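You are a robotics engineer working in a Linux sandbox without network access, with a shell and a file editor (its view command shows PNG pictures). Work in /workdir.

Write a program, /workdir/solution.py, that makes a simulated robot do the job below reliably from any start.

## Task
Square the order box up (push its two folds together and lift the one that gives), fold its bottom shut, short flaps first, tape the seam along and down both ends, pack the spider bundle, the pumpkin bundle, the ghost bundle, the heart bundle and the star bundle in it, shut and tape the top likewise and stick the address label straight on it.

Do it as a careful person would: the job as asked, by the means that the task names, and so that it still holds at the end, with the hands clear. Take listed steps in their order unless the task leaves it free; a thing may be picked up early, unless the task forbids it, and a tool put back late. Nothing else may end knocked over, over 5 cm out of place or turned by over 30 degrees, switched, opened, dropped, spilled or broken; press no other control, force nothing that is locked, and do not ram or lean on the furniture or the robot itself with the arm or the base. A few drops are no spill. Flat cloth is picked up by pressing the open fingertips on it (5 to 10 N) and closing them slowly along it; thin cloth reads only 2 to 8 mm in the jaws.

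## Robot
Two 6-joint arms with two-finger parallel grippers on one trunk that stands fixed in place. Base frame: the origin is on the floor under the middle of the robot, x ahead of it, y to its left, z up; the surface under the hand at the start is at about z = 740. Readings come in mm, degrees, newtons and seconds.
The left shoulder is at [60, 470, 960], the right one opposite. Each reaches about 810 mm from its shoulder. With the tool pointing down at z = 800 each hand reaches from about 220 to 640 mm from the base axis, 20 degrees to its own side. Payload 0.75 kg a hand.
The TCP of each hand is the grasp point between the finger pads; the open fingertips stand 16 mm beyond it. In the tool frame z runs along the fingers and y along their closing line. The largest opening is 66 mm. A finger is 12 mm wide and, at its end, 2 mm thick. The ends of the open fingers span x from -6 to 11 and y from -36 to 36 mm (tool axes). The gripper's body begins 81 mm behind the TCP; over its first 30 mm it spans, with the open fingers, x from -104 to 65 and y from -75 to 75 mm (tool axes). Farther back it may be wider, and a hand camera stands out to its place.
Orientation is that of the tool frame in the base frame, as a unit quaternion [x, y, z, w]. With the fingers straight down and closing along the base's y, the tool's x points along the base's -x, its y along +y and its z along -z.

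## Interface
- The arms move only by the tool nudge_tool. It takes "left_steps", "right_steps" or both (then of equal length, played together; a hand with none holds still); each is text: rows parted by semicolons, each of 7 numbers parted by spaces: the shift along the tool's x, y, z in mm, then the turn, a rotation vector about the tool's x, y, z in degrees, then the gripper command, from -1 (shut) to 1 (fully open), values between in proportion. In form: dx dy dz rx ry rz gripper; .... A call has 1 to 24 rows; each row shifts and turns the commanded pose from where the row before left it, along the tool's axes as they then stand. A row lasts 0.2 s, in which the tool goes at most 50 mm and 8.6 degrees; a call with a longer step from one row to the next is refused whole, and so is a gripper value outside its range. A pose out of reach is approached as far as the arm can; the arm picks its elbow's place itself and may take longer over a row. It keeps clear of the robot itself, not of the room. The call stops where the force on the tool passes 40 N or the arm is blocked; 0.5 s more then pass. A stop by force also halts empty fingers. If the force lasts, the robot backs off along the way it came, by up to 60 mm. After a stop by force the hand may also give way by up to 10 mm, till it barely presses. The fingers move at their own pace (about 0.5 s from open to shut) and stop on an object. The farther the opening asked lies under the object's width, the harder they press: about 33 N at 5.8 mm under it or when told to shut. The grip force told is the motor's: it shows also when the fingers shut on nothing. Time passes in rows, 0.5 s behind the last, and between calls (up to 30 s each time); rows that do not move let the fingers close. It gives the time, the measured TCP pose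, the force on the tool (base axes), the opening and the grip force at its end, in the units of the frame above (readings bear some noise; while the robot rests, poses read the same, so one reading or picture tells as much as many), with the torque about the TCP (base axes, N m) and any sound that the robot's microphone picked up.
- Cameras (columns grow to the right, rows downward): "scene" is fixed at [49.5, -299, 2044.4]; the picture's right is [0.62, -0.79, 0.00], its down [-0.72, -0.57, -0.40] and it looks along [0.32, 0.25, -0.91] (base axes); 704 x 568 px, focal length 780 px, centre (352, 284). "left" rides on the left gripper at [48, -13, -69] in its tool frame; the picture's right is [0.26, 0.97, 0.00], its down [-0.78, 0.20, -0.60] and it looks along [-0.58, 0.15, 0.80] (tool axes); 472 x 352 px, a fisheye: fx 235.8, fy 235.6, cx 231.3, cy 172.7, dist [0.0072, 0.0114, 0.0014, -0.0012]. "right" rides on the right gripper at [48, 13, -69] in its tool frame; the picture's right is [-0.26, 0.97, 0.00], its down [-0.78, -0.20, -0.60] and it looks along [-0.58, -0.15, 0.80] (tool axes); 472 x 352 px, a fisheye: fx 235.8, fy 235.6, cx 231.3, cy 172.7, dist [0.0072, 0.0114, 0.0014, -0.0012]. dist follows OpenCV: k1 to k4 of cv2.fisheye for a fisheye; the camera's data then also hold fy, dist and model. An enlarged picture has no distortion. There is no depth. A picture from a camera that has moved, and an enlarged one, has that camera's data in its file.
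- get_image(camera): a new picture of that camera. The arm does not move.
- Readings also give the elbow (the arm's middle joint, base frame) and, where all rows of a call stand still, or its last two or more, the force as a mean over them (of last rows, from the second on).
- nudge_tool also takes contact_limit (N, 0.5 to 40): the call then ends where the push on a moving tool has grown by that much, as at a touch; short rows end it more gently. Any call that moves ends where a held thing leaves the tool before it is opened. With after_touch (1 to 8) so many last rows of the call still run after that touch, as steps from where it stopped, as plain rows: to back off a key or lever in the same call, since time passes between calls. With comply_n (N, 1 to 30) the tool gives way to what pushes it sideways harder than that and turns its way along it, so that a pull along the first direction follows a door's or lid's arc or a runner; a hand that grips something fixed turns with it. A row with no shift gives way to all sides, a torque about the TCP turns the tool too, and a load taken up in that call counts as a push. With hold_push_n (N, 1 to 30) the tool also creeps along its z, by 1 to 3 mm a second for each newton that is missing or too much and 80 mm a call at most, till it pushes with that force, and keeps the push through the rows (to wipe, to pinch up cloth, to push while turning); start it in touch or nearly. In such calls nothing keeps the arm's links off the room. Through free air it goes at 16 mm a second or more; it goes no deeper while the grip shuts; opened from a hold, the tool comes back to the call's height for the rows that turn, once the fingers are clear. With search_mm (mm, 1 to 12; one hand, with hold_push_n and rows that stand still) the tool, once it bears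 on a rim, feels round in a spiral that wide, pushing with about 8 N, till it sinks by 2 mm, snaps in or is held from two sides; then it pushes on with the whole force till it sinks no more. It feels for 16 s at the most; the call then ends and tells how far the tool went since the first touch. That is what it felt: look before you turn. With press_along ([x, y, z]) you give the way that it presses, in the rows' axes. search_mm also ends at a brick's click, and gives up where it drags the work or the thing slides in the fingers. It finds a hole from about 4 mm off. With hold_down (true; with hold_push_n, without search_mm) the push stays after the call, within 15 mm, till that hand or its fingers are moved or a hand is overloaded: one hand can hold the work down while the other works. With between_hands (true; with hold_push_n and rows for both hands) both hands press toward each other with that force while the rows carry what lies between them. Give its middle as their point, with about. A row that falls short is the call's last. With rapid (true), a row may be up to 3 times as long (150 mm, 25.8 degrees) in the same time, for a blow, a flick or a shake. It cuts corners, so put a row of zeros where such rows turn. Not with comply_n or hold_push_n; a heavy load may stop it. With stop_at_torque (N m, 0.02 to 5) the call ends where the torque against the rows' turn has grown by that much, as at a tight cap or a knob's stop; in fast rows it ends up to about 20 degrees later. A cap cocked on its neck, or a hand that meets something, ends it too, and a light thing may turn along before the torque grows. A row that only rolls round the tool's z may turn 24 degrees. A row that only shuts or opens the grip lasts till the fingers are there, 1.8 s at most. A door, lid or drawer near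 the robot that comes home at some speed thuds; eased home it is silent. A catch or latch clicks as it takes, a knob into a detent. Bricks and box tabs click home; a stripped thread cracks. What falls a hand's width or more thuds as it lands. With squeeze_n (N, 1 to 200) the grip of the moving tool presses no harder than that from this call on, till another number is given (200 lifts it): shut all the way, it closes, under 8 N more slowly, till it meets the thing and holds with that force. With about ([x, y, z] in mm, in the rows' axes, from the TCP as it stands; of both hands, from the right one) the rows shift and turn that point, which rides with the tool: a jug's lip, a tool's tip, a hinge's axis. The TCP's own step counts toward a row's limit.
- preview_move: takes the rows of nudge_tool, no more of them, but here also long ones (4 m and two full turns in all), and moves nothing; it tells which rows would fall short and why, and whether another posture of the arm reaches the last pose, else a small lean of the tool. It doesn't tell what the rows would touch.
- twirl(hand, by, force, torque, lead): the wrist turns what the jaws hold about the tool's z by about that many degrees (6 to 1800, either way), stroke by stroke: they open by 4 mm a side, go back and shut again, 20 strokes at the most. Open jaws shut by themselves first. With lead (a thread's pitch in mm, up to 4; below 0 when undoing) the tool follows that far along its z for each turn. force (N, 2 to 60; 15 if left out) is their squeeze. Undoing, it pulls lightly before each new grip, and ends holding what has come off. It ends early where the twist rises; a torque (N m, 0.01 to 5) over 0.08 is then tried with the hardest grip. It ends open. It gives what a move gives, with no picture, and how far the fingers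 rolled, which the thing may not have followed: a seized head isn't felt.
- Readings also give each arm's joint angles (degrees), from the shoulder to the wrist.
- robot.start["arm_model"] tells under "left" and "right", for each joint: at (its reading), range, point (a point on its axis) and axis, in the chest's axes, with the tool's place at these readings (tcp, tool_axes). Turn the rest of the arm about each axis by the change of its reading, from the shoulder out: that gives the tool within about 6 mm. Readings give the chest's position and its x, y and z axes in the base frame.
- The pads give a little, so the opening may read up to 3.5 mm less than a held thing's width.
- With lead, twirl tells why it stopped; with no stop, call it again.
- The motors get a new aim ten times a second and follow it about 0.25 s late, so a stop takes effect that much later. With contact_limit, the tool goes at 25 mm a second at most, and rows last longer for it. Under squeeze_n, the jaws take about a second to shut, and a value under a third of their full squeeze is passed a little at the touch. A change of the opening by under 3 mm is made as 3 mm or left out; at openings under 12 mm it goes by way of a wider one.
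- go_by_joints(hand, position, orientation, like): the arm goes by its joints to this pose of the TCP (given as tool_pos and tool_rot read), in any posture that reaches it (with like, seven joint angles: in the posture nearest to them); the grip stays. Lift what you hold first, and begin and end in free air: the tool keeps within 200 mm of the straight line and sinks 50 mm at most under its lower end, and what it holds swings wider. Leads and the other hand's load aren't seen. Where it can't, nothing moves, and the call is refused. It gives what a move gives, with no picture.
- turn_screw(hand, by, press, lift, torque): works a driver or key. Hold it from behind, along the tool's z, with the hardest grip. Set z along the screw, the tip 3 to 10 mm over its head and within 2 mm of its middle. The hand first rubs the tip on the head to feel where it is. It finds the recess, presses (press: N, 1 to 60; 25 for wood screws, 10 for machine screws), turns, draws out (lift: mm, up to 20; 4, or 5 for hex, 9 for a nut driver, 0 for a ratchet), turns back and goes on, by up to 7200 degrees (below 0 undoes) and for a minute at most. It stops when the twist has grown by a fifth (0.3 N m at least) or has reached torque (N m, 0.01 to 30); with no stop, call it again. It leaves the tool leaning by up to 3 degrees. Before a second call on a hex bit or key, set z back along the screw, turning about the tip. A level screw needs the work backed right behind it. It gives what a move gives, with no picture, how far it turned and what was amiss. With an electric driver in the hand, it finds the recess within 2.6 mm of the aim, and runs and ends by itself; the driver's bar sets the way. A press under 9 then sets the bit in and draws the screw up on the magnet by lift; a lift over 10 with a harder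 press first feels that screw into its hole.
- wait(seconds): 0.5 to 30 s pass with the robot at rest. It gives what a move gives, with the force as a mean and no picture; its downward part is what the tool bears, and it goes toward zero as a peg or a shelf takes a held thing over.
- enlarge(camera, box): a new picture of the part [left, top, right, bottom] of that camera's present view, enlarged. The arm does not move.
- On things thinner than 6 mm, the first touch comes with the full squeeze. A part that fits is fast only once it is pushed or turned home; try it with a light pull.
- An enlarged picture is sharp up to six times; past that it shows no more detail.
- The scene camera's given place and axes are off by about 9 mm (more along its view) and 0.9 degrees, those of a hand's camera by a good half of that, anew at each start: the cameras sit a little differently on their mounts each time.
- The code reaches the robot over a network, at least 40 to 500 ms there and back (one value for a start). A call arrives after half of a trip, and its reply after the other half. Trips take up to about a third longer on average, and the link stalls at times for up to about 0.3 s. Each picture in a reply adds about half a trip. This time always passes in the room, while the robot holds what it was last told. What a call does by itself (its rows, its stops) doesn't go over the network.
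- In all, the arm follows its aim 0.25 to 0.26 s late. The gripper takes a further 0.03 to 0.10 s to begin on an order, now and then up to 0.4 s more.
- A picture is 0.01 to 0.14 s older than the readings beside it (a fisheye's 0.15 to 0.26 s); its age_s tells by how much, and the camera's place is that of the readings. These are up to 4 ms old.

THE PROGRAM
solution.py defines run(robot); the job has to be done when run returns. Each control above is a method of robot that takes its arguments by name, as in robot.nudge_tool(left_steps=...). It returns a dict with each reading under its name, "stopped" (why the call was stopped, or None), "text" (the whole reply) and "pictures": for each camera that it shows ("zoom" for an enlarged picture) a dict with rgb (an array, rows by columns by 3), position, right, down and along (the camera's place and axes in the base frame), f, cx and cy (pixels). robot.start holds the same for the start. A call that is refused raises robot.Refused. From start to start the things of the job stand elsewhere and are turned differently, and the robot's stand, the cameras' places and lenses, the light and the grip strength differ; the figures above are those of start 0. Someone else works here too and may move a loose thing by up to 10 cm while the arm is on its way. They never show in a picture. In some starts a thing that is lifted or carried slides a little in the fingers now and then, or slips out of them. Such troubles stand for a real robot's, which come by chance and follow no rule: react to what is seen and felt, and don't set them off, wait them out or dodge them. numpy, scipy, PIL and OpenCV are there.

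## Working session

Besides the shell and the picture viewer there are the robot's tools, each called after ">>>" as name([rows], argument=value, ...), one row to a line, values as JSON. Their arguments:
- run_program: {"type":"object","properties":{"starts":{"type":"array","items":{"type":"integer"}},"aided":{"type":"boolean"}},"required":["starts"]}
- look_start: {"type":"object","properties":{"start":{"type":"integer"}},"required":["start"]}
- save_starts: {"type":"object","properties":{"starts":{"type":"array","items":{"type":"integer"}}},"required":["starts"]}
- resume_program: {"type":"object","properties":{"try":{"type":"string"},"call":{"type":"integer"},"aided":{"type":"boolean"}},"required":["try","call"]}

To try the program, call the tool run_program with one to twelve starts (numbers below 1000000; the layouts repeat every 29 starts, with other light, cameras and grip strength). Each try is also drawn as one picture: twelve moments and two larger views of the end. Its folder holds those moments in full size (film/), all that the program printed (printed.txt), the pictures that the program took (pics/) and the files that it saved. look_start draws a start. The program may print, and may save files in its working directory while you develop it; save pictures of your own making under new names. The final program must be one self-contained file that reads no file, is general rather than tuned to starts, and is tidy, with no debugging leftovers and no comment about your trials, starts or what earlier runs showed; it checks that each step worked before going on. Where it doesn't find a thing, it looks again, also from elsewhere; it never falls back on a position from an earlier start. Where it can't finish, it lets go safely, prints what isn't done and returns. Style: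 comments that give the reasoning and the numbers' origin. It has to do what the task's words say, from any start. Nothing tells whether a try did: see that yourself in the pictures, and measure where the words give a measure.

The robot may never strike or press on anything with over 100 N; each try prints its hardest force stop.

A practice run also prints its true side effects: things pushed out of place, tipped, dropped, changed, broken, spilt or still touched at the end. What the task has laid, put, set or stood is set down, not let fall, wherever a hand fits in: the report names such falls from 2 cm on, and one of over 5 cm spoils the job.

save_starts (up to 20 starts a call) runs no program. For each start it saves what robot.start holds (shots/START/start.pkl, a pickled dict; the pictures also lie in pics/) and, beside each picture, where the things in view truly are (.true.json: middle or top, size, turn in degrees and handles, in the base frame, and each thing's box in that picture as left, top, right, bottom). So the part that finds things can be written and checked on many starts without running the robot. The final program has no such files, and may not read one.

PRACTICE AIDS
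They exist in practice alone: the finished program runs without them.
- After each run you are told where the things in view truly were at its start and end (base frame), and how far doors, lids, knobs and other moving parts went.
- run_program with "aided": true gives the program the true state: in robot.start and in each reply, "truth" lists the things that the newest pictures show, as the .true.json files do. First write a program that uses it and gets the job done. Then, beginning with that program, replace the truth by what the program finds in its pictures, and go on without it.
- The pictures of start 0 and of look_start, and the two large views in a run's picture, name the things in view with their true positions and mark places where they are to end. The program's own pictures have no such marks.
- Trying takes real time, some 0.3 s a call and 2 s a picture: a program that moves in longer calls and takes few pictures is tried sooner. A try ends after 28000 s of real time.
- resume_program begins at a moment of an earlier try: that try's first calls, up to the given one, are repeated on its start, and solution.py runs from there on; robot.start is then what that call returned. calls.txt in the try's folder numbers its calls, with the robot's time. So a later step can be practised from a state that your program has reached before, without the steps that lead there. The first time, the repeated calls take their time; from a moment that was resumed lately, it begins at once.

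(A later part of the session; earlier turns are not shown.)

```bash
cd /workdir && cat src/2_vision.py
```

```text
# ---------------------------------------------------------------- pictures

class View:
    """A picture with its lens. An 'eye' is the camera's Pose, its axes right, down and along."""

    def __init__(self, camera, picture):
        self.camera = camera
        self.rgb = balanced(cv2.GaussianBlur(picture['rgb'].astype(np.float32), (0, 0), 0.7))
        u, _, v = np.linalg.svd(np.column_stack([picture['right'], picture['down'], picture['along']]))
        self.told = Pose(np.array(picture['position'], float), u @ v)
        self.focal = np.array([picture['f'], picture.get('fy', picture['f'])])
        self.centre = np.array([picture['cx'], picture['cy']])
        self.bulge = [*picture['dist'][::-1], 1] if picture.get('model') == 'fisheye' else None
        self.eye = self.told
        self.joints = None
        self.free = np.ones(self.rgb.shape[:2], np.float32)

    def pixels(self, points, eye=None):
        eye = eye or self.eye
        d = (points - eye.p) @ eye.R
        if self.bulge is None:
            return self.centre + self.focal * d[..., :2] / np.maximum(d[..., 2:], 1)
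        r = norm(d[..., :2])[..., None] + 1e-9
        t = np.minimum(np.arctan2(r, d[..., 2:]), 1.6)
        return self.centre + self.focal * d[..., :2] / r * t * np.polyval(self.bulge, t * t)

    def rays(self, pixels, eye=None):
        a = (pixels - self.centre) / self.focal
        r = norm(a)[..., None] + 1e-9
        t = np.arctan(r)
        if self.bulge is not None:
            for _ in range(4):
                t = np.minimum(r, 1.6) / np.polyval(self.bulge, t * t)
        return np.concatenate([a / r * np.sin(t), np.cos(t)], axis=-1) @ (eye or self.eye).R.T

    def hide(self, points, grow):
        """Mark the hull of these points as showing the robot."""
        hull = np.zeros(self.free.shape, np.uint8)
        cv2.fillConvexPoly(hull, cv2.convexHull(self.pixels(points, self.told).round().astype(np.int32)), 1)
        self.free[cv2.dilate(hull, np.ones((grow, grow), np.uint8)) > 0] = 0

    def hide_balls(self, middles, radii):
        off = middles - self.eye.p
        for px, size, ahead in zip(self.pixels(middles), radii / norm(off), unit(off) @ self.eye.R[:, 2]):
            if ahead > 0.2:
                cv2.circle(self.free, tuple(px.round().astype(int)), int(self.focal[0] * min(size, 0.8)), 0, -1)

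    def sample(self, pixels):
        """Colours at an array of pixels; NaN outside the picture and on the robot."""
        pixels = pixels.astype(np.float32)
        colour, free = (cv2.remap(image, pixels[..., 0], pixels[..., 1], cv2.INTER_LINEAR) for image in (self.rgb, self.free))
        return np.where(free[..., None] > 0.99, colour, np.nan)


def log_ratio(rgb, a, b):
    """Ratios of channels hardly change with shade; the 8 grey levels calm the noise in the dark."""
    return np.log((rgb[..., a] + 8) / (rgb[..., b] + 8))


def balanced(rgb):
    """Take out colour cast and exposure: what is bright and nearly grey, mostly the table, becomes a grey of 140."""
    some = rgb[::4, ::4].reshape(-1, 3)
    grey = some[(np.abs(log_ratio(some, 0, 2)) < 0.26) & (some.min(1) > 85)]
    if len(grey) < 200:
        return rgb
    brightness = grey.mean(1, keepdims=True)
    return rgb / np.median(grey / brightness, axis=0) * (140 / np.median(brightness))


def ramp(value, low, high):
    return np.clip((value - low) / (high - low), 0, 1)


def card_like(rgb):
    """ln(red/blue) is within 0.15 of zero for the grey table, and 0.5 to 1 for card."""
    return ramp(log_ratio(rgb, 0, 2), 0.05, 0.55)


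def red_like(rgb):
    """The gun's red falls off from red to green only; card and orange cloth fall off evenly down to blue."""
    return ramp(log_ratio(rgb, 0, 1) - log_ratio(rgb, 1, 2), 0.2, 0.6)


def tape_like(rgb):
    """ln(green/blue) is about 0.4 for card and over 1 for the orange tape."""
    return ramp(log_ratio(rgb, 1, 2), 0.4, 0.9)


def paper_like(rgb):
    return ramp(rgb.min(-1), 100, 175)


def board_like(rgb):
    """Darker than the table, or coloured like a bundle."""
    return np.maximum(1 - ramp(rgb.mean(-1), 88, 118), ramp(log_ratio(rgb, 0, 2), 0.1, 0.3))


class Outline(NamedTuple):
    """Points on a model's outline: on which solid, where on it, and their pixels and outward normals."""
    solid: np.ndarray
    spot: np.ndarray
    pixel: np.ndarray
    normal: np.ndarray

    def points(self, solids):
        return solids.middle[self.solid] + (solids.axes[self.solid] @ self.spot[..., None])[..., 0]

    def only(self, keep):
        return Outline(*(column[keep] for column in self))


def outline_of(solids, view, eye, spacing=8):
    """Sample every edge of the solids, and keep what has solid on one side in the picture and none on the other."""
    rows = []
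    for k, half in enumerate(solids.half):
        for a in range(3):
            n = int(2 * half[a] / spacing)
            for signs in itertools.product((-1, 1), repeat=2):
                spot = np.roll(np.column_stack([(np.arange(n) * 2 + 1) / max(n, 1) - 1, np.tile(signs, (n, 1))]), a, axis=1)
                rows.append(np.column_stack([np.full(n, k), np.full(n, a), spot * half]))
    rows = np.vstack(rows)
    solid, axis = rows[:, :2].astype(int).T
    points = Outline(solid, rows[:, 2:], None, None).points(solids)
    pixel = view.pixels(points, eye)
    normal = unit((view.pixels(points + solids.axes[solid, :, axis], eye) - pixel)[:, ::-1] * [1, -1] + 1e-9)
    line = Outline(solid, rows[:, 2:], pixel, normal).only(np.isfinite(view.sample(pixel[None])[0, :, 0]))
    if not len(line.solid):
        return line
    probes = line.pixel[:, None] + np.array([-4, -0.4, 0.4, 4])[:, None] * line.normal[:, None]
    covered = np.isfinite(solids.depth(eye.p, view.rays(probes, eye)))
    inward = (covered == [0, 0, 1, 1]).all(1)
    line.normal[inward] *= -1
    return line.only(inward | (covered == [1, 1, 0, 0]).all(1))


def find_edges(view, line, likeness, reach):
    """Move each outline point along its normal to the nearest step from the thing to something else."""
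    s = np.arange(-reach - 3, reach + 3.1, 0.5)
    rgb = view.sample(line.pixel[:, None] + s[:, None] * line.normal[:, None])
    windows = np.lib.stride_tricks.sliding_window_view(rgb, 13, axis=1)
    inner, outer = windows[..., :4].mean(-1), windows[..., -4:].mean(-1)
    step = np.nan_to_num(likeness(inner) - likeness(outer)) > 0.4
    # The edge lies where the colour is halfway between both sides: the area under the profile tells where.
    change = (inner - outer)[..., None]
    share = ((windows - outer[..., None]) * change).sum(2) / ((change ** 2).sum(2) + 1e-6)
    off = np.nan_to_num(share.sum(-1) / 2 - 3.25, nan=9)
    cost = np.where(step & (np.abs(off) < 0.6), np.abs(s[6:-6] + off), np.inf)
    rows, best = np.arange(len(cost)), cost.argmin(1)
    found = line._replace(pixel=line.pixel + (s[6:-6][best] + off[rows, best])[:, None] * line.normal)
    return found.only(np.isfinite(cost[rows, best]))


class Fit(NamedTuple):
    x: np.ndarray
    covariance: np.ndarray
    points: int         # outline points in sight
    share: float        # the part of them that lies on an edge in the picture
    surprise: float     # how far the result is from the prior, as a squared Mahalanobis distance

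    @property
    def good(self):
        return self.points > 25 and self.share > 0.6 and self.surprise < 60


def fit_outline(views, solids_at, eyes_at, likeness, prior, covariance, start=None, reaches=(20, 13, 8, 5, 3, 3)):
    """Bring a model's outline onto the edges in the views, weighed against a Gaussian prior on its parameters.

    The search for edges narrows from round to round, and what stays far off counts less and less.
    """
    x = np.array(prior if start is None else start, float)
    information = np.linalg.inv(covariance)
    for reach in reaches:
        solids, eyes = solids_at(x), eyes_at(x)
        lines = [outline_of(solids, view, eye) for view, eye in zip(views, eyes)]
        edges = [find_edges(view, line, likeness, reach) if len(line.solid) else line for view, line in zip(views, lines)]

        def misses(x):
            solids = solids_at(x)
            return np.concatenate([((view.pixels(edge.points(solids), eye) - edge.pixel) * edge.normal).sum(1)
                                   for view, eye, edge in zip(views, eyes_at(x), edges)])

        miss = misses(x)
        slope = np.column_stack([(misses(x + 0.01 * e) - miss) / 0.01 for e in np.eye(len(x))])
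        scale, step = max(reach / 4, 0.8), np.zeros(len(x))
        for _ in range(6):
            weight = 1 / (1 + ((miss + slope @ step) / scale) ** 2) / max(scale, 2) ** 2
            normal = slope.T @ (slope * weight[:, None]) + information
            step = -np.linalg.solve(normal, slope.T @ (weight * miss) + information @ (x - prior))
        x += step
    points = sum(len(line.solid) for line in lines)
    share = (np.abs(miss + slope @ step) < 1.5).sum() / max(points, 1)
    return Fit(x, np.linalg.inv(normal), points, share, (x - prior) @ information @ (x - prior))


def rough_shift(views, solids, middle, likeness, mm, deg):
    """Try shifts and turns of a thing on the table; gives (x, y, yaw) of the one whose outline shows best."""
    shifts = np.linspace(-mm, mm, 2 * math.ceil(mm / 7) + 1)
    shifts = np.array(list(itertools.product(shifts, shifts, [0])))
    yaws = np.linspace(-deg, deg, 2 * math.ceil(deg / 4) + 1)
    score = -0.02 * (norm(shifts) / mm)[None] - 0.02 * np.abs(yaws / deg)[:, None]
    for view in views:
        line = outline_of(solids, view, view.eye, 16)
        if len(line.solid) < 5:
            continue
        points = line.points(solids)
        # Probes 6 mm to either side of the outline, fixed to the thing, bridge the gaps of the grid.
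        aside = view.rays(line.pixel + line.normal) - view.rays(line.pixel)
        for i, yaw in enumerate(yaws):
            inner, outer = (likeness(view.sample(view.pixels(
                (points + side * unit(aside) - middle) @ spin(2, yaw).T + middle + shifts[:, None]))) for side in (-6, 6))
            score[i] += np.nan_to_num(inner - outer).mean(1)
    i, j = np.unravel_index(score.argmax(), score.shape)
    return np.array([*shifts[j, :2], yaws[i]])


class Plan:
    """Views laid onto a level plane, so that lengths and angles on it can be read off."""

    def __init__(self, views, middle, size, mm):
        self.mm, self.origin = mm, np.array([middle[0] - size[0] / 2, middle[1] - size[1] / 2, middle[2]])
        i, j = np.meshgrid(np.arange(0, size[0], mm), np.arange(0, size[1], mm))
        points = self.points = self.origin + np.stack([i, j, 0 * i], axis=-1)
        self.rgb, best = np.full(points.shape, np.nan, np.float32), np.zeros(i.shape)
        for view in views:
            # Each point is taken from the view that looks down on it most steeply.
            rgb, steep = view.sample(view.pixels(points)), unit(view.eye.p - points)[..., 2]
            better = np.isfinite(rgb[..., 0]) & (steep > best)
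            self.rgb[better], best[better] = rgb[better], steep[better]

    def point(self, column, row):
        return self.origin + [column * self.mm, row * self.mm, 0]

    def best_match(self, image, solids, yaws, rim=14):
        """Place (x, y, yaw) and score (1 at best) where the image is 1 within the solids' footprint and 0 round it."""
        image = np.nan_to_num(2 * image - 1).astype(np.float32)
        r = int(((norm(solids.middle[:, :2]) + norm(solids.half[:, :2])).max() + rim) / self.mm) + 1
        grid = np.stack(np.mgrid[-r:r + 1, -r:r + 1, 0:1], axis=-1)[:, :, 0, [1, 0, 2]] * self.mm
        footprint = Solids(level(solids.middle), solids.axes, solids.half + [0, 0, 1000])
        best = (None, -1)
        for yaw in yaws:
            out = footprint.distance(grid @ spin(2, yaw))
            inside, around = out < 0, (out >= 0) & (out < rim)
            kernel = (inside / inside.sum() - around / around.sum()).astype(np.float32) / 2
            _, score, _, at = cv2.minMaxLoc(cv2.filter2D(image, -1, kernel, borderType=cv2.BORDER_CONSTANT))
            if score > best[1]:
                best = (np.array([*self.point(*at)[:2], yaw]), score)
        return best


def at_place(solids, place):
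    return solids.placed(np.array([*place[:2], 0]), spin(2, place[2]))


def refine(views, solids, likeness, place):
    """The place (x, y, yaw) of a thing from its outline, starting some mm off; None if the outline does not show."""
    fit = fit_outline(views, lambda x: at_place(solids, x), lambda x: [view.eye for view in views], likeness,
                      place, np.diag([15.0, 15.0, 6.0]) ** 2, reaches=(13, 8, 5, 3, 3))
    return fit.x if fit.good else None


# ---------------------------------------------------------------- what is known of the robot's errors and the box

# Where the top corner of an open finger shows in its camera, on the plane of the fingertips (tool axes).
FINGER_CORNER = np.array([8.2, 33.6, 0.0])


class Rig:
    """One Gaussian estimate of the errors in the readings, and of where the box stands.

    The box has known sizes and stands on a known table, so every picture of it measures the camera's true pose.
    For each arm: offsets of the six joints, shift and turn of the shoulder, shift and turn of the camera's mount.
    The spreads follow the robot's description (some mm, and 2 to 6 degrees at the hand, mostly from the wrist).
    """
    PART = {'left': np.arange(18), 'right': np.arange(18, 36), 'scene': np.arange(36, 42), 'box': np.arange(42, 45)}
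    ARM_SPREAD = [0.8, 0.6, 0.6, 2.2, 1.8, 1.8, 4, 4, 4, 0.5, 0.8, 0.3, 4, 4, 4, 0.4, 0.4, 0.4]
    PLAY = 0.25     # degrees by which each joint may lie off its reading from one picture to the next

    def __init__(self):
        self.x = np.zeros(45)
        self.covariance = np.diag(np.array(2 * self.ARM_SPREAD + [9, 9, 14, 0.6, 0.6, 0.6] + [100, 100, 30], float) ** 2)

    def tool(self, hand, q, x=None):
        """Where the fingertips truly are when the joints read q."""
        error = (self.x if x is None else x)[self.PART[hand]]
        pose, base = forward(hand, q + error[:6]), turn(error[9:12])
        return Pose(SHOULDER[hand] + error[6:9] + base @ (pose.p - SHOULDER[hand]), base @ pose.R)

    def joints(self, hand, pose):
        """What the joints will read when the fingertips truly are at this pose; None if it is out of reach."""
        error = self.x[self.PART[hand]]
        back = turn(-error[9:12])
        q = inverse(hand, Pose(SHOULDER[hand] + back @ (pose.p - SHOULDER[hand] - error[6:9]), back @ pose.R))
        return None if q is None else q - error[:6]

    def eye(self, view, x=None, play=0):
        error = (self.x if x is None else x)[self.PART[view.camera]]
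        if view.camera == 'scene':
            return Pose(view.told.p + error[:3], turn(error[3:]) @ view.told.R)
        read, true = forward(view.camera, view.joints), self.tool(view.camera, view.joints + play, x)
        return Pose(true.p + true.R @ (read.R.T @ (view.told.p - read.p) + error[12:15]),
                    true.R @ turn(error[15:]) @ read.R.T @ view.told.R)

    def update(self, miss, spread):
        """A Kalman step: miss(x) would be zero but for noise of that spread. An unlikely miss is left out."""
        now = miss(self.x)
        slope = np.column_stack([(miss(self.x + 0.01 * e) - now) / 0.01 for e in np.eye(len(self.x))])
        weight = np.linalg.inv(slope @ self.covariance @ slope.T + spread ** 2 * np.eye(len(now)))
        if now @ weight @ now < 25:
            gain = self.covariance @ slope.T @ weight
            self.x -= gain @ now
            self.covariance -= gain @ slope @ self.covariance

    def see_fingers(self, views):
        """The open fingers' top corners tell how the camera sits. Only the fingers are dark in all of the views."""
        view, read = views[0], forward(views[0].camera, views[0].joints)
        brightest = np.max([v.rgb.mean(-1) / np.percentile(v.rgb, 75) for v in views], axis=0).astype(np.float32)
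        for side in (-1, 1):
            spots = np.stack(np.meshgrid(np.arange(-8, 22, 0.2), side * np.arange(20, 50, 0.2), 0, indexing='ij'), -1)[:, :, 0]
            pixels = view.pixels(read.p + spots @ read.R.T, view.told).astype(np.float32)
            shade = cv2.remap(brightest, pixels[..., 0], pixels[..., 1], cv2.INTER_LINEAR)
            dark = shade < np.percentile(shade, (3, 80)).mean()
            corner = pixels[dark][(spots[dark] @ [1, -0.2 * side, 0]).argmax()]

            def miss(x):
                tool = self.tool(view.camera, view.joints, x)
                return view.pixels(tool.p + tool.R @ (FINGER_CORNER * [1, side, 1]), self.eye(view, x)) - corner
            self.update(miss, 1.2)


# The box, as measured in the pictures: inside 220 x 150, walls 90 high, flaps 75 long, card 3.5 thick.
# The long flaps are hinged one thickness farther out than the short ones, so that they lie on top.
HALF_LONG, HALF_WIDE, CARD, FLAP = 110.0, 75.0, 3.5, 75.0
LONG_HINGE, SHORT_HINGE = 46.5, 42.75       # from the walls' middle
FLAT = 2.0                                  # the angle between the walls of the flat box


class Box:
    """The box's shape. Its x runs along the long walls and its z toward the end that is being worked on.

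    The flaps' angles (0 straight, 90 shut) go round: long at -y, short at +x, long at +y, short at -x.
    """

    def __init__(self):
        self.lying = True
        self.shear = FLAT
        self.flaps = np.zeros(4)
        self.far_flaps = 0.0

    def axes(self, yaw):
        return spin(2, yaw) @ spin(0, 90 if self.lying else 0)

    def middle(self, place, shear=None):
        """A lying box is placed by its lowest wall, which stays put while the others swing."""
        if self.lying:
            swing = heading(self.shear if shear is None else shear) * HALF_WIDE
            return np.array([*place[:2], TABLE + CARD]) + self.axes(place[2]) @ swing
        return np.array([*place[:2], TABLE + LONG_HINGE + max(FLAP * cos(self.far_flaps) - 0.8, CARD / 2)])

    def panels(self, place, change=np.zeros(8)):
        """Walls and flaps at (x, y, yaw); change: of height, two tilts, shear and the four flaps."""
        shear = self.shear + change[3]
        across, items = heading(shear), []
        sides = ((-HALF_WIDE * across, X, HALF_LONG, LONG_HINGE), (HALF_LONG * X, across, HALF_WIDE, SHORT_HINGE),
                 (HALF_WIDE * across, -X, HALF_LONG, LONG_HINGE), (-HALF_LONG * X, -across, HALF_WIDE, SHORT_HINGE))
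        for (inner, along, half, hinge), angle in zip(sides, self.flaps + change[4:]):
            out = np.array([along[1], -along[0], 0])
            wall = inner + out * CARD / 2
            items.append((wall, np.array([along, -out, Z]).T, (half + 1, CARD / 2, hinge - 0.5)))
            for end, a in ((Z, angle), (-Z, self.far_flaps)):
                way, face = end * cos(a) - out * sin(a), out * cos(a) + end * sin(a)
                items.append((wall + end * hinge + way * (FLAP - 0.6) / 2, np.array([along, face, way]).T,
                              (half - 2, CARD / 2, (FLAP - 0.6) / 2)))
        return Solids.of(items).placed(self.middle(place, shear) + change[0] * Z,
                                       turn([change[1], change[2], 0]) @ self.axes(place[2]))


def fit_box(rig, box, views, moved=(0, 0), shear=1.0, flaps=3.0, tilt=0.4):
    """Fit the box in the views and, if it is found, improve the rig's estimate and the box's shape.

    moved: mm and degrees by which it may have slid; shear, flaps, tilt: the degrees by which these are unsure.
    If it does not fit well there, it is sought as far off as someone may have pushed it.
    """
    cameras = list(dict.fromkeys(view.camera for view in views))
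    used = np.concatenate([Rig.PART[name] for name in ['box'] + cameras])
    n = len(used)
    extra = np.r_[0.7 + 2 * tilt, tilt, tilt, shear, np.broadcast_to(flaps, 4), [Rig.PLAY] * 6 * len(views)]
    prior = np.r_[rig.x[used], 0 * extra]
    cache = {}

    def solids_at(x):
        key = (*x[:3], *x[n:n + 8])
        if key not in cache:
            cache[key] = box.panels(x[:3], x[n:n + 8])
        return cache[key]

    def eyes_at(x):
        full = rig.x.copy()
        full[used] = x[:n]
        return [rig.eye(view, full, play) for view, play in zip(views, x[n + 8:].reshape(-1, 6))]

    def attempt(mm, deg):
        known = rig.covariance + np.diag(np.r_[np.zeros(42), mm, mm, deg] / 2) ** 2
        covariance = np.diag(np.r_[np.zeros(n), extra ** 2])
        covariance[:n, :n] = known[np.ix_(used, used)]
        start = prior.copy()
        if mm > 10:
            start[:3] += rough_shift(views, solids_at(prior), np.r_[prior[:2], 0], card_like, mm, deg)
        return fit_outline(views, solids_at, eyes_at, card_like, prior, covariance, start), known

    fit, known = attempt(*moved)
    if fit.share < 0.85 or not fit.good:
        fit, known = max((fit, known), attempt(120, 32), key=lambda found: found[0].good * found[0].share)
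    if fit.good:
        # The rest of the estimate follows through its correlation with what was fitted.
        before = known[np.ix_(used, used)]
        gain = known[:, used] @ np.linalg.inv(before)
        rig.x += gain @ (fit.x - prior)[:n]
        rig.covariance = known + gain @ (fit.covariance[:n, :n] - before) @ gain.T
        box.shear += fit.x[n + 3]
        box.flaps = box.flaps + fit.x[n + 4:n + 8]
        for view, eye in zip(views, eyes_at(fit.x)):
            view.eye = eye
    return fit
```

```bash
cd /workdir && cat src/4_things.py src/5_poses.py
```

```text
# ---------------------------------------------------------------- the things on the table

def block(low, high):
    low, high = np.array(low, float), np.array(high, float)
    return (low + high) / 2, np.eye(3), (high - low) / 2


def standing(x, y, size, turns=(0,)):
    """Cuboids on the table, about (x, y) in a thing's own axes. Several turned ones make a drum."""
    return [(np.array([x, y, TABLE + size[2] / 2]), spin(2, deg), np.array(size) / 2) for deg in turns]


# Sizes as measured in the pictures, each in the thing's own level axes.
FLAT_BOX = Solids.of(standing(HALF_WIDE, 0, (370, 240, 12)))
BOARD = Solids.of(standing(0, 0, (190, 280, 13)))
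BUNDLE_ZONE = Solids.of(standing(0, 0, (160, 256, 44)))
# The gun lies on its side, x from the handle to the roller. It is placed by the middle of its handle.
HANDLE = Solids.of([block((-60, -11, TABLE + 14), (60, 11, TABLE + 44))])
HUB = Solids.of(standing(129, 25.5, (72, 30, 57), (0, 45, 90, 135)))
GUN = HANDLE.plus(Solids.of(standing(129, 25.5, (100, 42, 58), (0, 45, 90, 135)) + standing(205, -20, (85, 55, 58))
                            + standing(65, 15, (50, 50, 58))))
GUN_MIDDLE = 29.0       # the height of the handle's middle and of the tape's
# From the handle's middle: the roller, the orange parts (roll, roller and the tape between them), and balls round all.
ROLLER, ROLLER_RADIUS = np.array([235.0, -33.5, 0.0]), 12.0
TAPE = Solids.of([([129.5, 26.5, 0], spin(2, deg), (53, 10.5, 24)) for deg in np.arange(0, 180, 22.5)]
                 + [(ROLLER, spin(2, deg), (11.5, 5, 24)) for deg in (0, 45, 90, 135)] + [([202.7, 2.7, 0], spin(2, -61.7), (47, 0.5, 24))])
GUN_BALLS = np.array([[-45, 0, 0, 20], [0, 0, 0, 20], [45, 0, 0, 24], [129, 25.5, 0, 61], [190, -10, 0, 45], [225, -25, 0, 38]], float)
# The label lies on its feeder, x along it from the end that overhangs.
LABEL_HEIGHT = TABLE + 75
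LABEL = Solids.of([block((-50, -31, LABEL_HEIGHT - 0.4), (50, 31, LABEL_HEIGHT + 0.4))])
FEEDER = Solids.of(standing(33, 0, (118, 120, 75)))

PLATE = block((-300, -900, 0), (172, 900, 838))         # the robot's own
FAR_SIDE = block((650, -200, 0), (1500, 1200, 1010))    # where the instruction cards stand
# On long ways the arms also keep above all that lies on the table, which is under 80 mm high.
ROOM = Solids.of([PLATE, FAR_SIDE, block((172, -1200, 0), (1500, 1200, TABLE + 80))])


def find_flat_box(views):
    plan = Plan(views, [450, -150, TABLE + 8], (640, 900), 3)
    return plan.best_match(card_like(plan.rgb), FLAT_BOX, range(-177, 1, 3))


def find_board(views, box):
    plan = Plan(views, [470, 170, TABLE + 13], (560, 700), 3)
    image = np.where(box.distance(plan.points) < 12, 0, board_like(plan.rgb))
    return plan.best_match(image, BOARD, range(-180, 0, 3))


def find_gun(views):
    plan = Plan(views, [430, -450, TABLE + 48], (560, 640), 3)
    return plan.best_match(red_like(plan.rgb), HANDLE.plus(HUB), range(-90, 90, 3))


def find_label(views):
    plan = Plan(views, [600, -330, LABEL_HEIGHT], (400, 560), 2)
    return plan.best_match(paper_like(plan.rgb), LABEL, range(-90, 90, 3))


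def find_table_edge(views):
    """The x at which the table begins: the gap before it is darker all along."""
    plan = Plan(views, [240, 0, TABLE], (240, 1000), 3)
    shade = np.log(plan.rgb.mean(-1) + 8)
    steps = np.nan_to_num(np.clip(shade[:, 3:] - shade[:, :-3], -0.3, 0.3)).sum(0)
    return plan.point(np.flatnonzero(steps > 0.6 * steps.max())[-1] + 0.5, 0)[0]


# ---------------------------------------------------------------- where the hands go, in the box's own terms

class Site(NamedTuple):
    """A point of the box, with u along its long walls (to the robot's right) and e across (away from the robot)."""
    c: np.ndarray
    u: np.ndarray
    e: np.ndarray

    @staticmethod
    def of(place, z):
        return Site(np.array([*place[:2], z]), heading(place[2]), heading(place[2] + 90))

    def at(self, u, e, z):
        return self.c + u * self.u + e * self.e + z * Z


def at_folds(flat, out, up, push=0):
    """Shut fingertips at the two folds of the flat box. They lean outward, so that an edge of each, which the
    fold can turn on, bears on it: flat pads would hold the fold shut."""
    return {'left': Pose(flat.at(-HALF_LONG - out, 0, up[0]), frame(leaning((-flat.u, 30)), y=-flat.u), 0, push * flat.u),
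            'right': Pose(flat.at(HALF_LONG + 2 * HALF_WIDE + out, 0, up[1]), frame(leaning((flat.u, 26)), y=-flat.u), 0,
                          -push * flat.u)}


def at_rising_fold(flat, shear, push):
    """The right hand at the fold that rises, on its arc about the lower corner."""
    corner = flat.at(HALF_LONG + 2 * HALF_WIDE * cos(shear), 0, CARD + 2 * HALF_WIDE * sin(shear))
    return at_folds(flat, 0, (0, 0))['right'].but(p=corner, push=push)


def on_upper_flap(middle, rolled, depth, dip, slant):
    """Fingers over and under the lying tube's upper near flap, with the tube rolled by so much toward standing.
    They dip against the flap's plane, and come in at a slant within it."""
    roll = turn(-rolled * middle.u)
    way = turn(-dip * middle.u) @ (middle.e * cos(slant) - middle.u * sin(slant))
    spot = -(LONG_HINGE + FLAP - depth) * middle.e + (HALF_WIDE + CARD / 2) * Z
    return Pose(middle.c + roll @ spot, roll @ frame(way, y=turn(-dip * middle.u) @ -Z))


def astride_short_flaps(top, angle, radius):
    """Fingers on both sides of each short flap, both flaps leaning toward the left by that angle."""
    way = Z * cos(angle) - top.u * sin(angle)
    return {hand: Pose(top.at(-side * (HALF_LONG + CARD / 2), 0, 0) + radius * way, frame(-way, x=-top.e))
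            for hand, side in SIDE.items()}


def on_short_flap(top, hand, angle, off=0):
    """A shut fingertip on the outside of a short flap, or so far off it. The hand leans away from the other one and
    toward the robot, which keeps its rail and second camera off the long flaps. The push is the crease's: it bends
    with 16 N mm a degree, and by 35 degrees it has begun to yield."""
    inward = top.u * SIDE[hand]
    radius = np.interp(angle, (60, 110), (50, 40))
    way, face = Z * cos(angle) + inward * sin(angle), Z * sin(angle) - inward * cos(angle)
    force = 0 if off else np.interp(angle, (30, 60, 130), (0, 4, 9))
    return Pose(top.at(-SIDE[hand] * (HALF_LONG + CARD / 2), 28, 0) + radius * way + (5 + off) * face,
                frame(leaning((-inward, np.interp(angle, (0, 40), (35, 17))), (-top.e, 18)), x=-top.e), 0, -force * face)


def between_short_flaps(top, up, gap):
    """Fingers in the gap between the short flaps: opened there, their backs hold both flaps down."""
    return Pose(top.at(0, 3, up), frame(-Z, x=-top.e), gap)


def on_long_flap(top, hand, angle, up=0, force=0):
    """A shut finger laid from outside over a long flap's edge: the far one for the left hand, the near one for the
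    right. Pressed down, its sloping back sends the flap inward, and the push goes into the table instead of sliding
    the light box. As the flap sinks, the hand steepens and draws back to its tip."""
    side = SIDE[hand]
    slope, over = np.interp(angle, (30, 42, 65, 90), (10, 15, 28, 45)), np.interp(angle, (42, 65, 80, 90), (22, 16, 10, 0))
    along, slant = (-92, 32) if hand == 'left' else (30, 25)
    ahead = spin(2, slant) @ (-side * top.e)
    way, under = ahead * cos(slope) - Z * sin(slope), -ahead * sin(slope) - Z * cos(slope)
    edge = top.at(along, side * (HALF_WIDE + CARD / 2 - FLAP * sin(angle)), CARD + FLAP * cos(angle) + up)
    return Pose(edge + over * way - (2 + 0.44 * over) * under, frame(way, x=side * np.cross(ahead, Z)), 0, -force * Z)


def across_seam(top, up, force=0):
    """The open left fingers on both long flaps, leaning back so that the gun can come near."""
    return Pose(top.at(-20, 0, 8 + up), frame(leaning((-top.u, 42)), x=-Z), OPEN, -force * Z)


def beside_seam(top, up, force=0):
    """The open left fingers on the far long flap, leaning away from the gun's way."""
    return Pose(top.at(-10, 56, 6 + up), frame(leaning((top.e, 38), (-top.u, 15)), x=-top.e), OPEN, -force * Z)


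def at_handle(gun, up=0):
    """Fingers at the gun's handle, as near to the heavy roll as they fit."""
    site = Site.of(gun, TABLE + 5)
    return Pose(site.at(32, 0, up), frame(-Z, x=site.u))


# Lifted, the gun swings in the fingers until its handle lies against the hand: its pose in the tool's axes.
HANG = 47.5
HANGING = Pose(np.array([-5, 5, -44.0]), np.array([[cos(HANG), 0, sin(HANG)], [0, -1, 0], [sin(HANG), 0, -cos(HANG)]]).T)


def with_roller(top, grasp, u, z, lean=8, push=(0, 0)):
    """The pose that has the roller's axis at (u, z) from the middle of the shut flaps' surface. The handle stands up
    from it and leans by so much toward the left, which is the way that the gun goes."""
    gun = np.column_stack([top.u * sin(lean) - Z * cos(lean), top.u * cos(lean) + Z * sin(lean), -top.e])
    R = gun @ grasp.R.T
    return Pose(top.at(u, 0, 1.5 * CARD + z) - R @ (grasp.p + grasp.R @ ROLLER), R, 0, push[0] * top.u + push[1] * Z)


def laying_gun(gun, hang):
    """The hand on its arc about the gun's nose, which rests on the table while the gun swings back to level."""
    reach = ROLLER[0] - 32
    return at_handle(gun, reach * sin(hang)).moved(reach * (1 - cos(hang)) * heading(gun[2]))


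def at_end_walls(middle, rolled, out=0, force=0):
    """Open fingertips against both end walls, with the box rolled by so much about its length. The hands swing
    about their fingertips meanwhile, so that they slope down to the box before the half turn and after it."""
    roll, slope = turn(-rolled * middle.u), 45 * cos(rolled) + 5
    return {hand: Pose(middle.at(-side * (HALF_LONG + CARD + 4 + out), 0, 0) - 15 * roll @ Z,
                       roll @ frame(side * middle.u * cos(slope) - Z * sin(slope), x=-Z), OPEN, side * force * middle.u)
            for hand, side in SIDE.items()}
```

```bash
cd /workdir && sed -n 1,270p src/6_job.py
```

```text
# ---------------------------------------------------------------- the job

def both(poses):
    """A list of poses for both hands, as a path for each."""
    return {hand: [pair[hand] for pair in poses] for hand in HANDS}


def carried(pose, old, new):
    """Where a pose gets to when what it belongs to slides from one place (x, y, yaw) to another."""
    R = spin(2, new[2] - old[2])
    return pose.but(p=R @ (pose.p - [*old[:2], 0]) + [*new[:2], 0], R=R @ pose.R)


def rim(place, u, e, z=TABLE + 5):
    """Points along a rectangle that spans these ranges of u and e."""
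    site, t = Site.of(place, z), np.linspace(0, 1, 11)[:, None]
    corners = [site.at(a, b, 0) for a, b in zip(np.repeat(u, 2), (*e, *e[::-1]))]
    return np.vstack([a + (b - a) * t for a, b in zip(corners, corners[1:] + corners[:1])])


class Job(Motion):
    def __init__(self, robot):
        super().__init__(robot, Rig())
        self.box = Box()
        self.board = self.gun = self.label = self.table_edge = self.stand = None

    # ------------------------------------------------------------ looking

    @property
    def place(self):
        return self.rig.x[Rig.PART['box']]

    @place.setter
    def place(self, place):
        self.rig.x[Rig.PART['box']] = place

    @property
    def top(self):
        return Site.of(self.place, self.box.middle(self.place)[2] + SHORT_HINGE)

    def things(self):
        return ROOM.plus(self.box.panels(self.place))

    def neighbours(self):
        near = Solids.of([PLATE, FAR_SIDE])
        for solids, place in ((BOARD.plus(BUNDLE_ZONE), self.board), (GUN, self.gun), (FEEDER.plus(LABEL), self.label)):
            near = near.plus(at_place(solids, place))
        return near

    def to(self, **poses):
        for hand, pose in poses.items():
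            self.travel(hand, pose, self.things())

    def park(self, *hands):
        """Out to the sides, where the arms hide least from the scene camera."""
        self.to(**{hand: Pose(np.array([270, 660 * SIDE[hand], 1000]), frame(-Z, y=Y), OPEN) for hand in hands})

    def look_from(self, hand, target, distance, **wishes):
        self.to(**{hand: self.vantage(hand, target, distance, self.things(), **wishes)})
        return self.view(hand)

    def look(self, *cameras, **doubts):
        """Fit the box in pictures from these cameras; tells whether it was found."""
        views = [self.view(camera, self.box.middle(self.place)) for camera in cameras]
        return fit_box(self.rig, self.box, views, **doubts).good

    def see(self, *cameras, **doubts):
        if not self.look(*cameras, **doubts):
            raise Trouble('the box does not look as it should')

    def survey(self):
        self.place = 450, -100, -90
        self.park(*HANDS)
        overview = self.view('scene')
        self.place, score = find_flat_box([overview])
        self.look('scene', shear=0.1, flaps=0.3, tilt=0.2)
        views = self.views = {'scene': [overview]}
        for hand in HANDS:
            views[hand] = [self.look_from(hand, self.box.middle(self.place), distance, wish=wish) for wish, distance in (
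                ((50, 60, 90), 420), ((-40, 40, -80), 330), ((0, 90, 0), 380), ((-60, 80, 40), 330))]
            target = np.array([440, 190, 770] if hand == 'left' else [470, -420, 780])
            views[hand].append(self.look_from(hand, target, 400, steep=65))
            self.rig.see_fingers(views[hand])
            for view in views[hand][:4]:
                view.eye = self.rig.eye(view)
                fit_box(self.rig, self.box, [view], shear=0.1, flaps=0.3, tilt=0.2)
            if hand == 'left':
                self.park(hand)
        overview.eye, left, right = self.rig.eye(overview), views['left'][-1], views['right'][-1]
        left.eye, right.eye = self.rig.eye(left), self.rig.eye(right)
        self.table_edge = find_table_edge([overview])
        self.board, a = find_board([overview, left], at_place(FLAT_BOX, self.place))
        self.gun, b = find_gun([overview, right])
        self.label, c = find_label([overview, right])
        say('edge', self.table_edge, 'board', self.board, 'gun', self.gun, 'label', self.label, 'scores', np.array([score, a, b, c]) * 100)

    # ------------------------------------------------------------ choosing places

    def ease(self, poses, things=None):
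        """How well the hands do at these (hand, pose): degrees to spare in the joints, or mm to the things if fewer."""
        worst = math.inf
        for hand, pose in poses:
            q = self.rig.joints(hand, pose)
            if q is None:
                return -50
            worst = min(worst, spare(q), q[2] - 22)      # the elbow is as good as straight at 22 degrees
            if things is not None:
                middles, radii = balls(hand, q + self.rig.x[Rig.PART[hand][:6]], pose.gap or 0)
                worst = min(worst, (things.distance(middles[:-7]) - radii[:-7]).min())
        return worst

    def choose_stand(self):
        """Where both hands reach all they need on the standing box, at both heights, clear of the neighbours."""
        near = self.neighbours()

        def score(place):
            room = min(near.distance(rim(place, (-114, 114), (-79, 79))).min() - 8, (place[0] - self.table_edge - 80) / 2)
            if room < -10:
                return room - 50
            high, low = Site.of(place, TABLE + 163.5), Site.of(place, TABLE + 91)
            poses = [('right', on_upper_flap(Site.of(place, TABLE + 140), 90, -10, -8, 0)),
                     *astride_short_flaps(high, 15, 95).items()]
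            for top, hand in itertools.product((high, low), HANDS):
                poses += [(hand, on_short_flap(top, hand, angle, off)) for angle, off in ((90, 0), (70, 30))]
                poses += [(hand, on_long_flap(top, hand, angle)) for angle in (0, 90)]
            for top in (high, low):
                poses += [('right', with_roller(top, HANGING, *point)) for point in ((150, 30), (-135, 0, 66), (-135, -55, 66))]
                poses += [('left', beside_seam(top, 0))]
            return min(room, self.ease(poses))

        self.stand = np.array(max(itertools.product(range(320, 411, 15), range(-160, -69, 15), (-28, -35, -42, -49)), key=score), float)
        say('stand', self.stand, score(self.stand))

    def flap_slant(self, place):
        """The slant at which the right hand best takes the lying tube by its flap, and how well it does."""
        middle, end = Site.of(place, TABLE + CARD + HALF_WIDE), Site.of(self.stand, TABLE + 140)
        near = self.neighbours()
        ease = {slant: self.ease([('right', pose) for pose in (
            on_upper_flap(middle, 0, -20, 12, slant), on_upper_flap(middle, 0, 30, 12, slant),
            on_upper_flap(end, 90, -10, -8, slant))], near) for slant in (0, 15, 30)}
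        slant = max(ease, key=lambda slant: min(ease[slant], 8) - slant / 100)
        return slant, ease[slant]

    # ------------------------------------------------------------ squaring

    def make_room(self):
        """Slide the flat box, under the right fingertips, to where the hands fit in at its folds."""
        near = self.neighbours()

        def room(place):
            return near.distance(rim(place, (-112, 262), (-122, 122))).min()

        def score(place):
            flat = Site.of(place, TABLE)
            # The left wall leans out over the neighbours while it is bent past square.
            least = min(room(place) - 4, near.distance(rim(place, (-185, -184), (-122, 122), TABLE + 45)).min() - 4,
                        (flat.at(75, 0, 0)[0] - self.table_edge - 100) / 2, 10)
            if least > -30:
                least = min(least, self.ease(at_folds(flat, 15, (3, 3)).items(), near))
            return min(least, self.flap_slant(place)[1]) if least > -15 else least

        for _ in range(3):
            old, now = self.place.copy(), score(self.place)
            middle = Site.of(old, 0).at(75, 0, 0)
            places = [np.array([*(middle + [dx, dy, 0] - 75 * heading(yaw))[:2], yaw])
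                      for dx in range(-75, 76, 15) for dy in range(-60, 61, 15) for yaw in range(-126, -73, 6)] if now < 4 else []
            worth = [score(place) - norm((place - old) * [1, 1, 2]) / 60 for place in places]
            ways = (np.linspace(old, places[k], 9) for k in np.argsort(worth)[::-1] if worth[k] > now + 2)
            way = next((way for way in ways if min(map(room, way)) > min(room(old) - 1, 3)), None)
            say('room', old, now, None if way is None else (way[-1], score(way[-1])))
            if way is None:
                return
            spot = Site.of(old, TABLE + 10).at(140, 0, 0)
            away = unit(level(spot - SHOULDER['right']))
            press = Pose(spot, frame(leaning((-away, 12)), x=-away), OPEN)
            self.to(right=press.moved(110 * Z))
            self.see('right', 'scene', moved=(6, 2), shear=0.1)
            press = carried(press, old, self.place)
            way = np.linspace(self.place, way[-1], 9)
            self.go(right=press.moved(15 * Z))
            self.go(mm=8, touching=True, right=[carried(press, way[0], place).but(push=-9 * Z) for place in way])
            self.place = way[-1]
            self.go(right=[self.arm['right'].aim.but(push=ZERO).moved(up * Z) for up in (5, 130)])
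            self.see('right', 'scene', moved=(30, 12), shear=0.1)

    def open_folds(self, seam):
        """Push the folds together and lift the right one. Tells whether it gave."""
        left, right = self.arm['left'], self.arm['right']
        self.to(**at_folds(Site.of(self.place, TABLE), 15, (100, 100)))
        self.see('left', 'right', moved=(4, 1), shear=0.1)
        flat = Site.of(self.place, TABLE)
        self.go(**both([at_folds(flat, 15, (up, up)) for up in (80, 15)]))
        # The right tip has to find the seam between two layers of card, so the table's height is felt first.
        self.go(mm=5, touching=True, **{hand: pose.but(push=-6 * Z) for hand, pose in at_folds(flat, 15, (0, 0)).items()})
        table = np.array([left.pose.p[2], right.pose.p[2]]) - TABLE

        def tips(out, push, lift=0):
            """The left tip stays on the table, where it cannot ride up over its fold."""
            poses = at_folds(flat, out, table + (0, seam + lift), push)
            return {**poses, 'left': poses['left'].but(push=poses['left'].push - 5 * Z)}

        self.go(mm=5, right=tips(12, 0, 5)['right'])
        self.go(mm=4, right=tips(7, 0)['right'])
        self.settle('right')
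        self.go(mm=3, touching=True, left=tips(0, 4)['left'])
        self.go(mm=3, touching=True, right=tips(-3, 0)['right'])
        # The creases buckle under some 25 N. The readings are led to 29 N, since the robot stops at 40.
        push = 10
        for _ in range(3):
            self.go(mm=3, touching=True, **tips(0, push))
            push = min(push + 0.6 * (29 - (right.force - left.force) @ flat.u / 2), 32)
        span = norm(right.pose.p - left.pose.p)
        peek()
        self.go(mm=4, touching=True, **tips(0, push, 25))
        peek()
        log('span', span - norm(right.pose.p - left.pose.p))
        self.go(mm=6, touching=True, left=tips(0, push)['left'], right=tips(-6, push, 60)['right'])
        peek()
        log('span', span - norm(right.pose.p - left.pose.p))
        return table

    def square_up(self):
        table = self.open_folds(6.5)
        self.box.shear = 28
        self.see('scene', moved=(25, 8), shear=8)
        flat = Site.of(self.place, TABLE + table[1])
        stop = self.arm['left'].pose.but(push=5 * flat.u)
        rising = [at_rising_fold(flat, shear, ZERO) for shear in range(34, 77, 7)]
        self.go(mm=7, touching=True, left=[stop] * len(rising), right=[pose.but(push=5 * unit(stop.p - pose.p)) for pose in rising])
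        self.go(mm=7, touching=True, left=stop, right=at_rising_fold(flat, 79, -14 * Z - 3 * flat.u))
        peek()
        self.go(mm=12, touching=True, left=[stop.but(push=ZERO).moved(out * flat.u + up * Z) for out, up in ((-12, 8), (-50, 60), (-120, 130))],
                right=[at_rising_fold(flat, shear, -14 * Z - 3 * flat.u) for shear in (82, 88, 96)])
        peek()
        self.park('left')
        self.go(mm=7, touching=True, right=[at_rising_fold(flat, shear, -force * Z) for shear, force in ((105, 13), (115, 9), (125, 7), (136, 6))])
        peek()
        log('height', self.arm['right'].pose.p[2] - flat.c[2])
        self.go(mm=8, touching=True, right=[at_rising_fold(flat, shear, -2 * Z) for shear in range(128, 87, -8)])
        self.go(right=[self.arm['right'].aim.but(push=ZERO).moved(out * flat.u + up * Z) for out, up in ((5, 25), (60, 70))])
        self.box.shear = 90
        self.see('scene', 'right', moved=(60, 12), shear=8)

    def stand_up(self):
        """Take the tube by its upper near flap and stand it on its far flaps, at the place where it is to be shut."""
        slant, _ = self.flap_slant(self.place)

        def lying():
            return Site.of(self.place, TABLE + CARD + HALF_WIDE)._replace(c=self.box.middle(self.place))

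        def held(middle, depth):
            return on_upper_flap(middle, 0, depth, 12, slant).moved(HALF_WIDE * cos(self.box.shear) * middle.u)

        self.to(right=held(lying(), -35).moved(30 * Z).but(gap=54))
        self.see('right', 'scene', moved=(4, 1))
        self.go(right=held(lying(), -15).moved(6 * Z))
        self.go(mm=10, right=held(lying(), 30))
        self.grip(right=0)
        old, middle, path = self.place.copy(), lying(), []
        old[:2] = middle.c[:2]
        for t in np.linspace(0, 1, 10):
            site = Site.of(old + (self.stand - old) * t, TABLE + 120 * sin(90 * t) + 78.5 * cos(90 * t) + 40)
            path.append(on_upper_flap(site, 90 * t, 30, 12 - 20 * t, slant).moved(HALF_WIDE * cos(self.box.shear) * site.u))
        self.go(mm=12, deg=4, touching=True, right=path)
        peek()
        self.go(mm=5, touching=True, right=path[-1].moved(-40 * Z))
        peek()
        self.grip(right=54)
        self.go(mm=12, right=path[-1].moved(20 * Z - 8 * site.e))
        self.box.lying, self.place = False, self.stand
```

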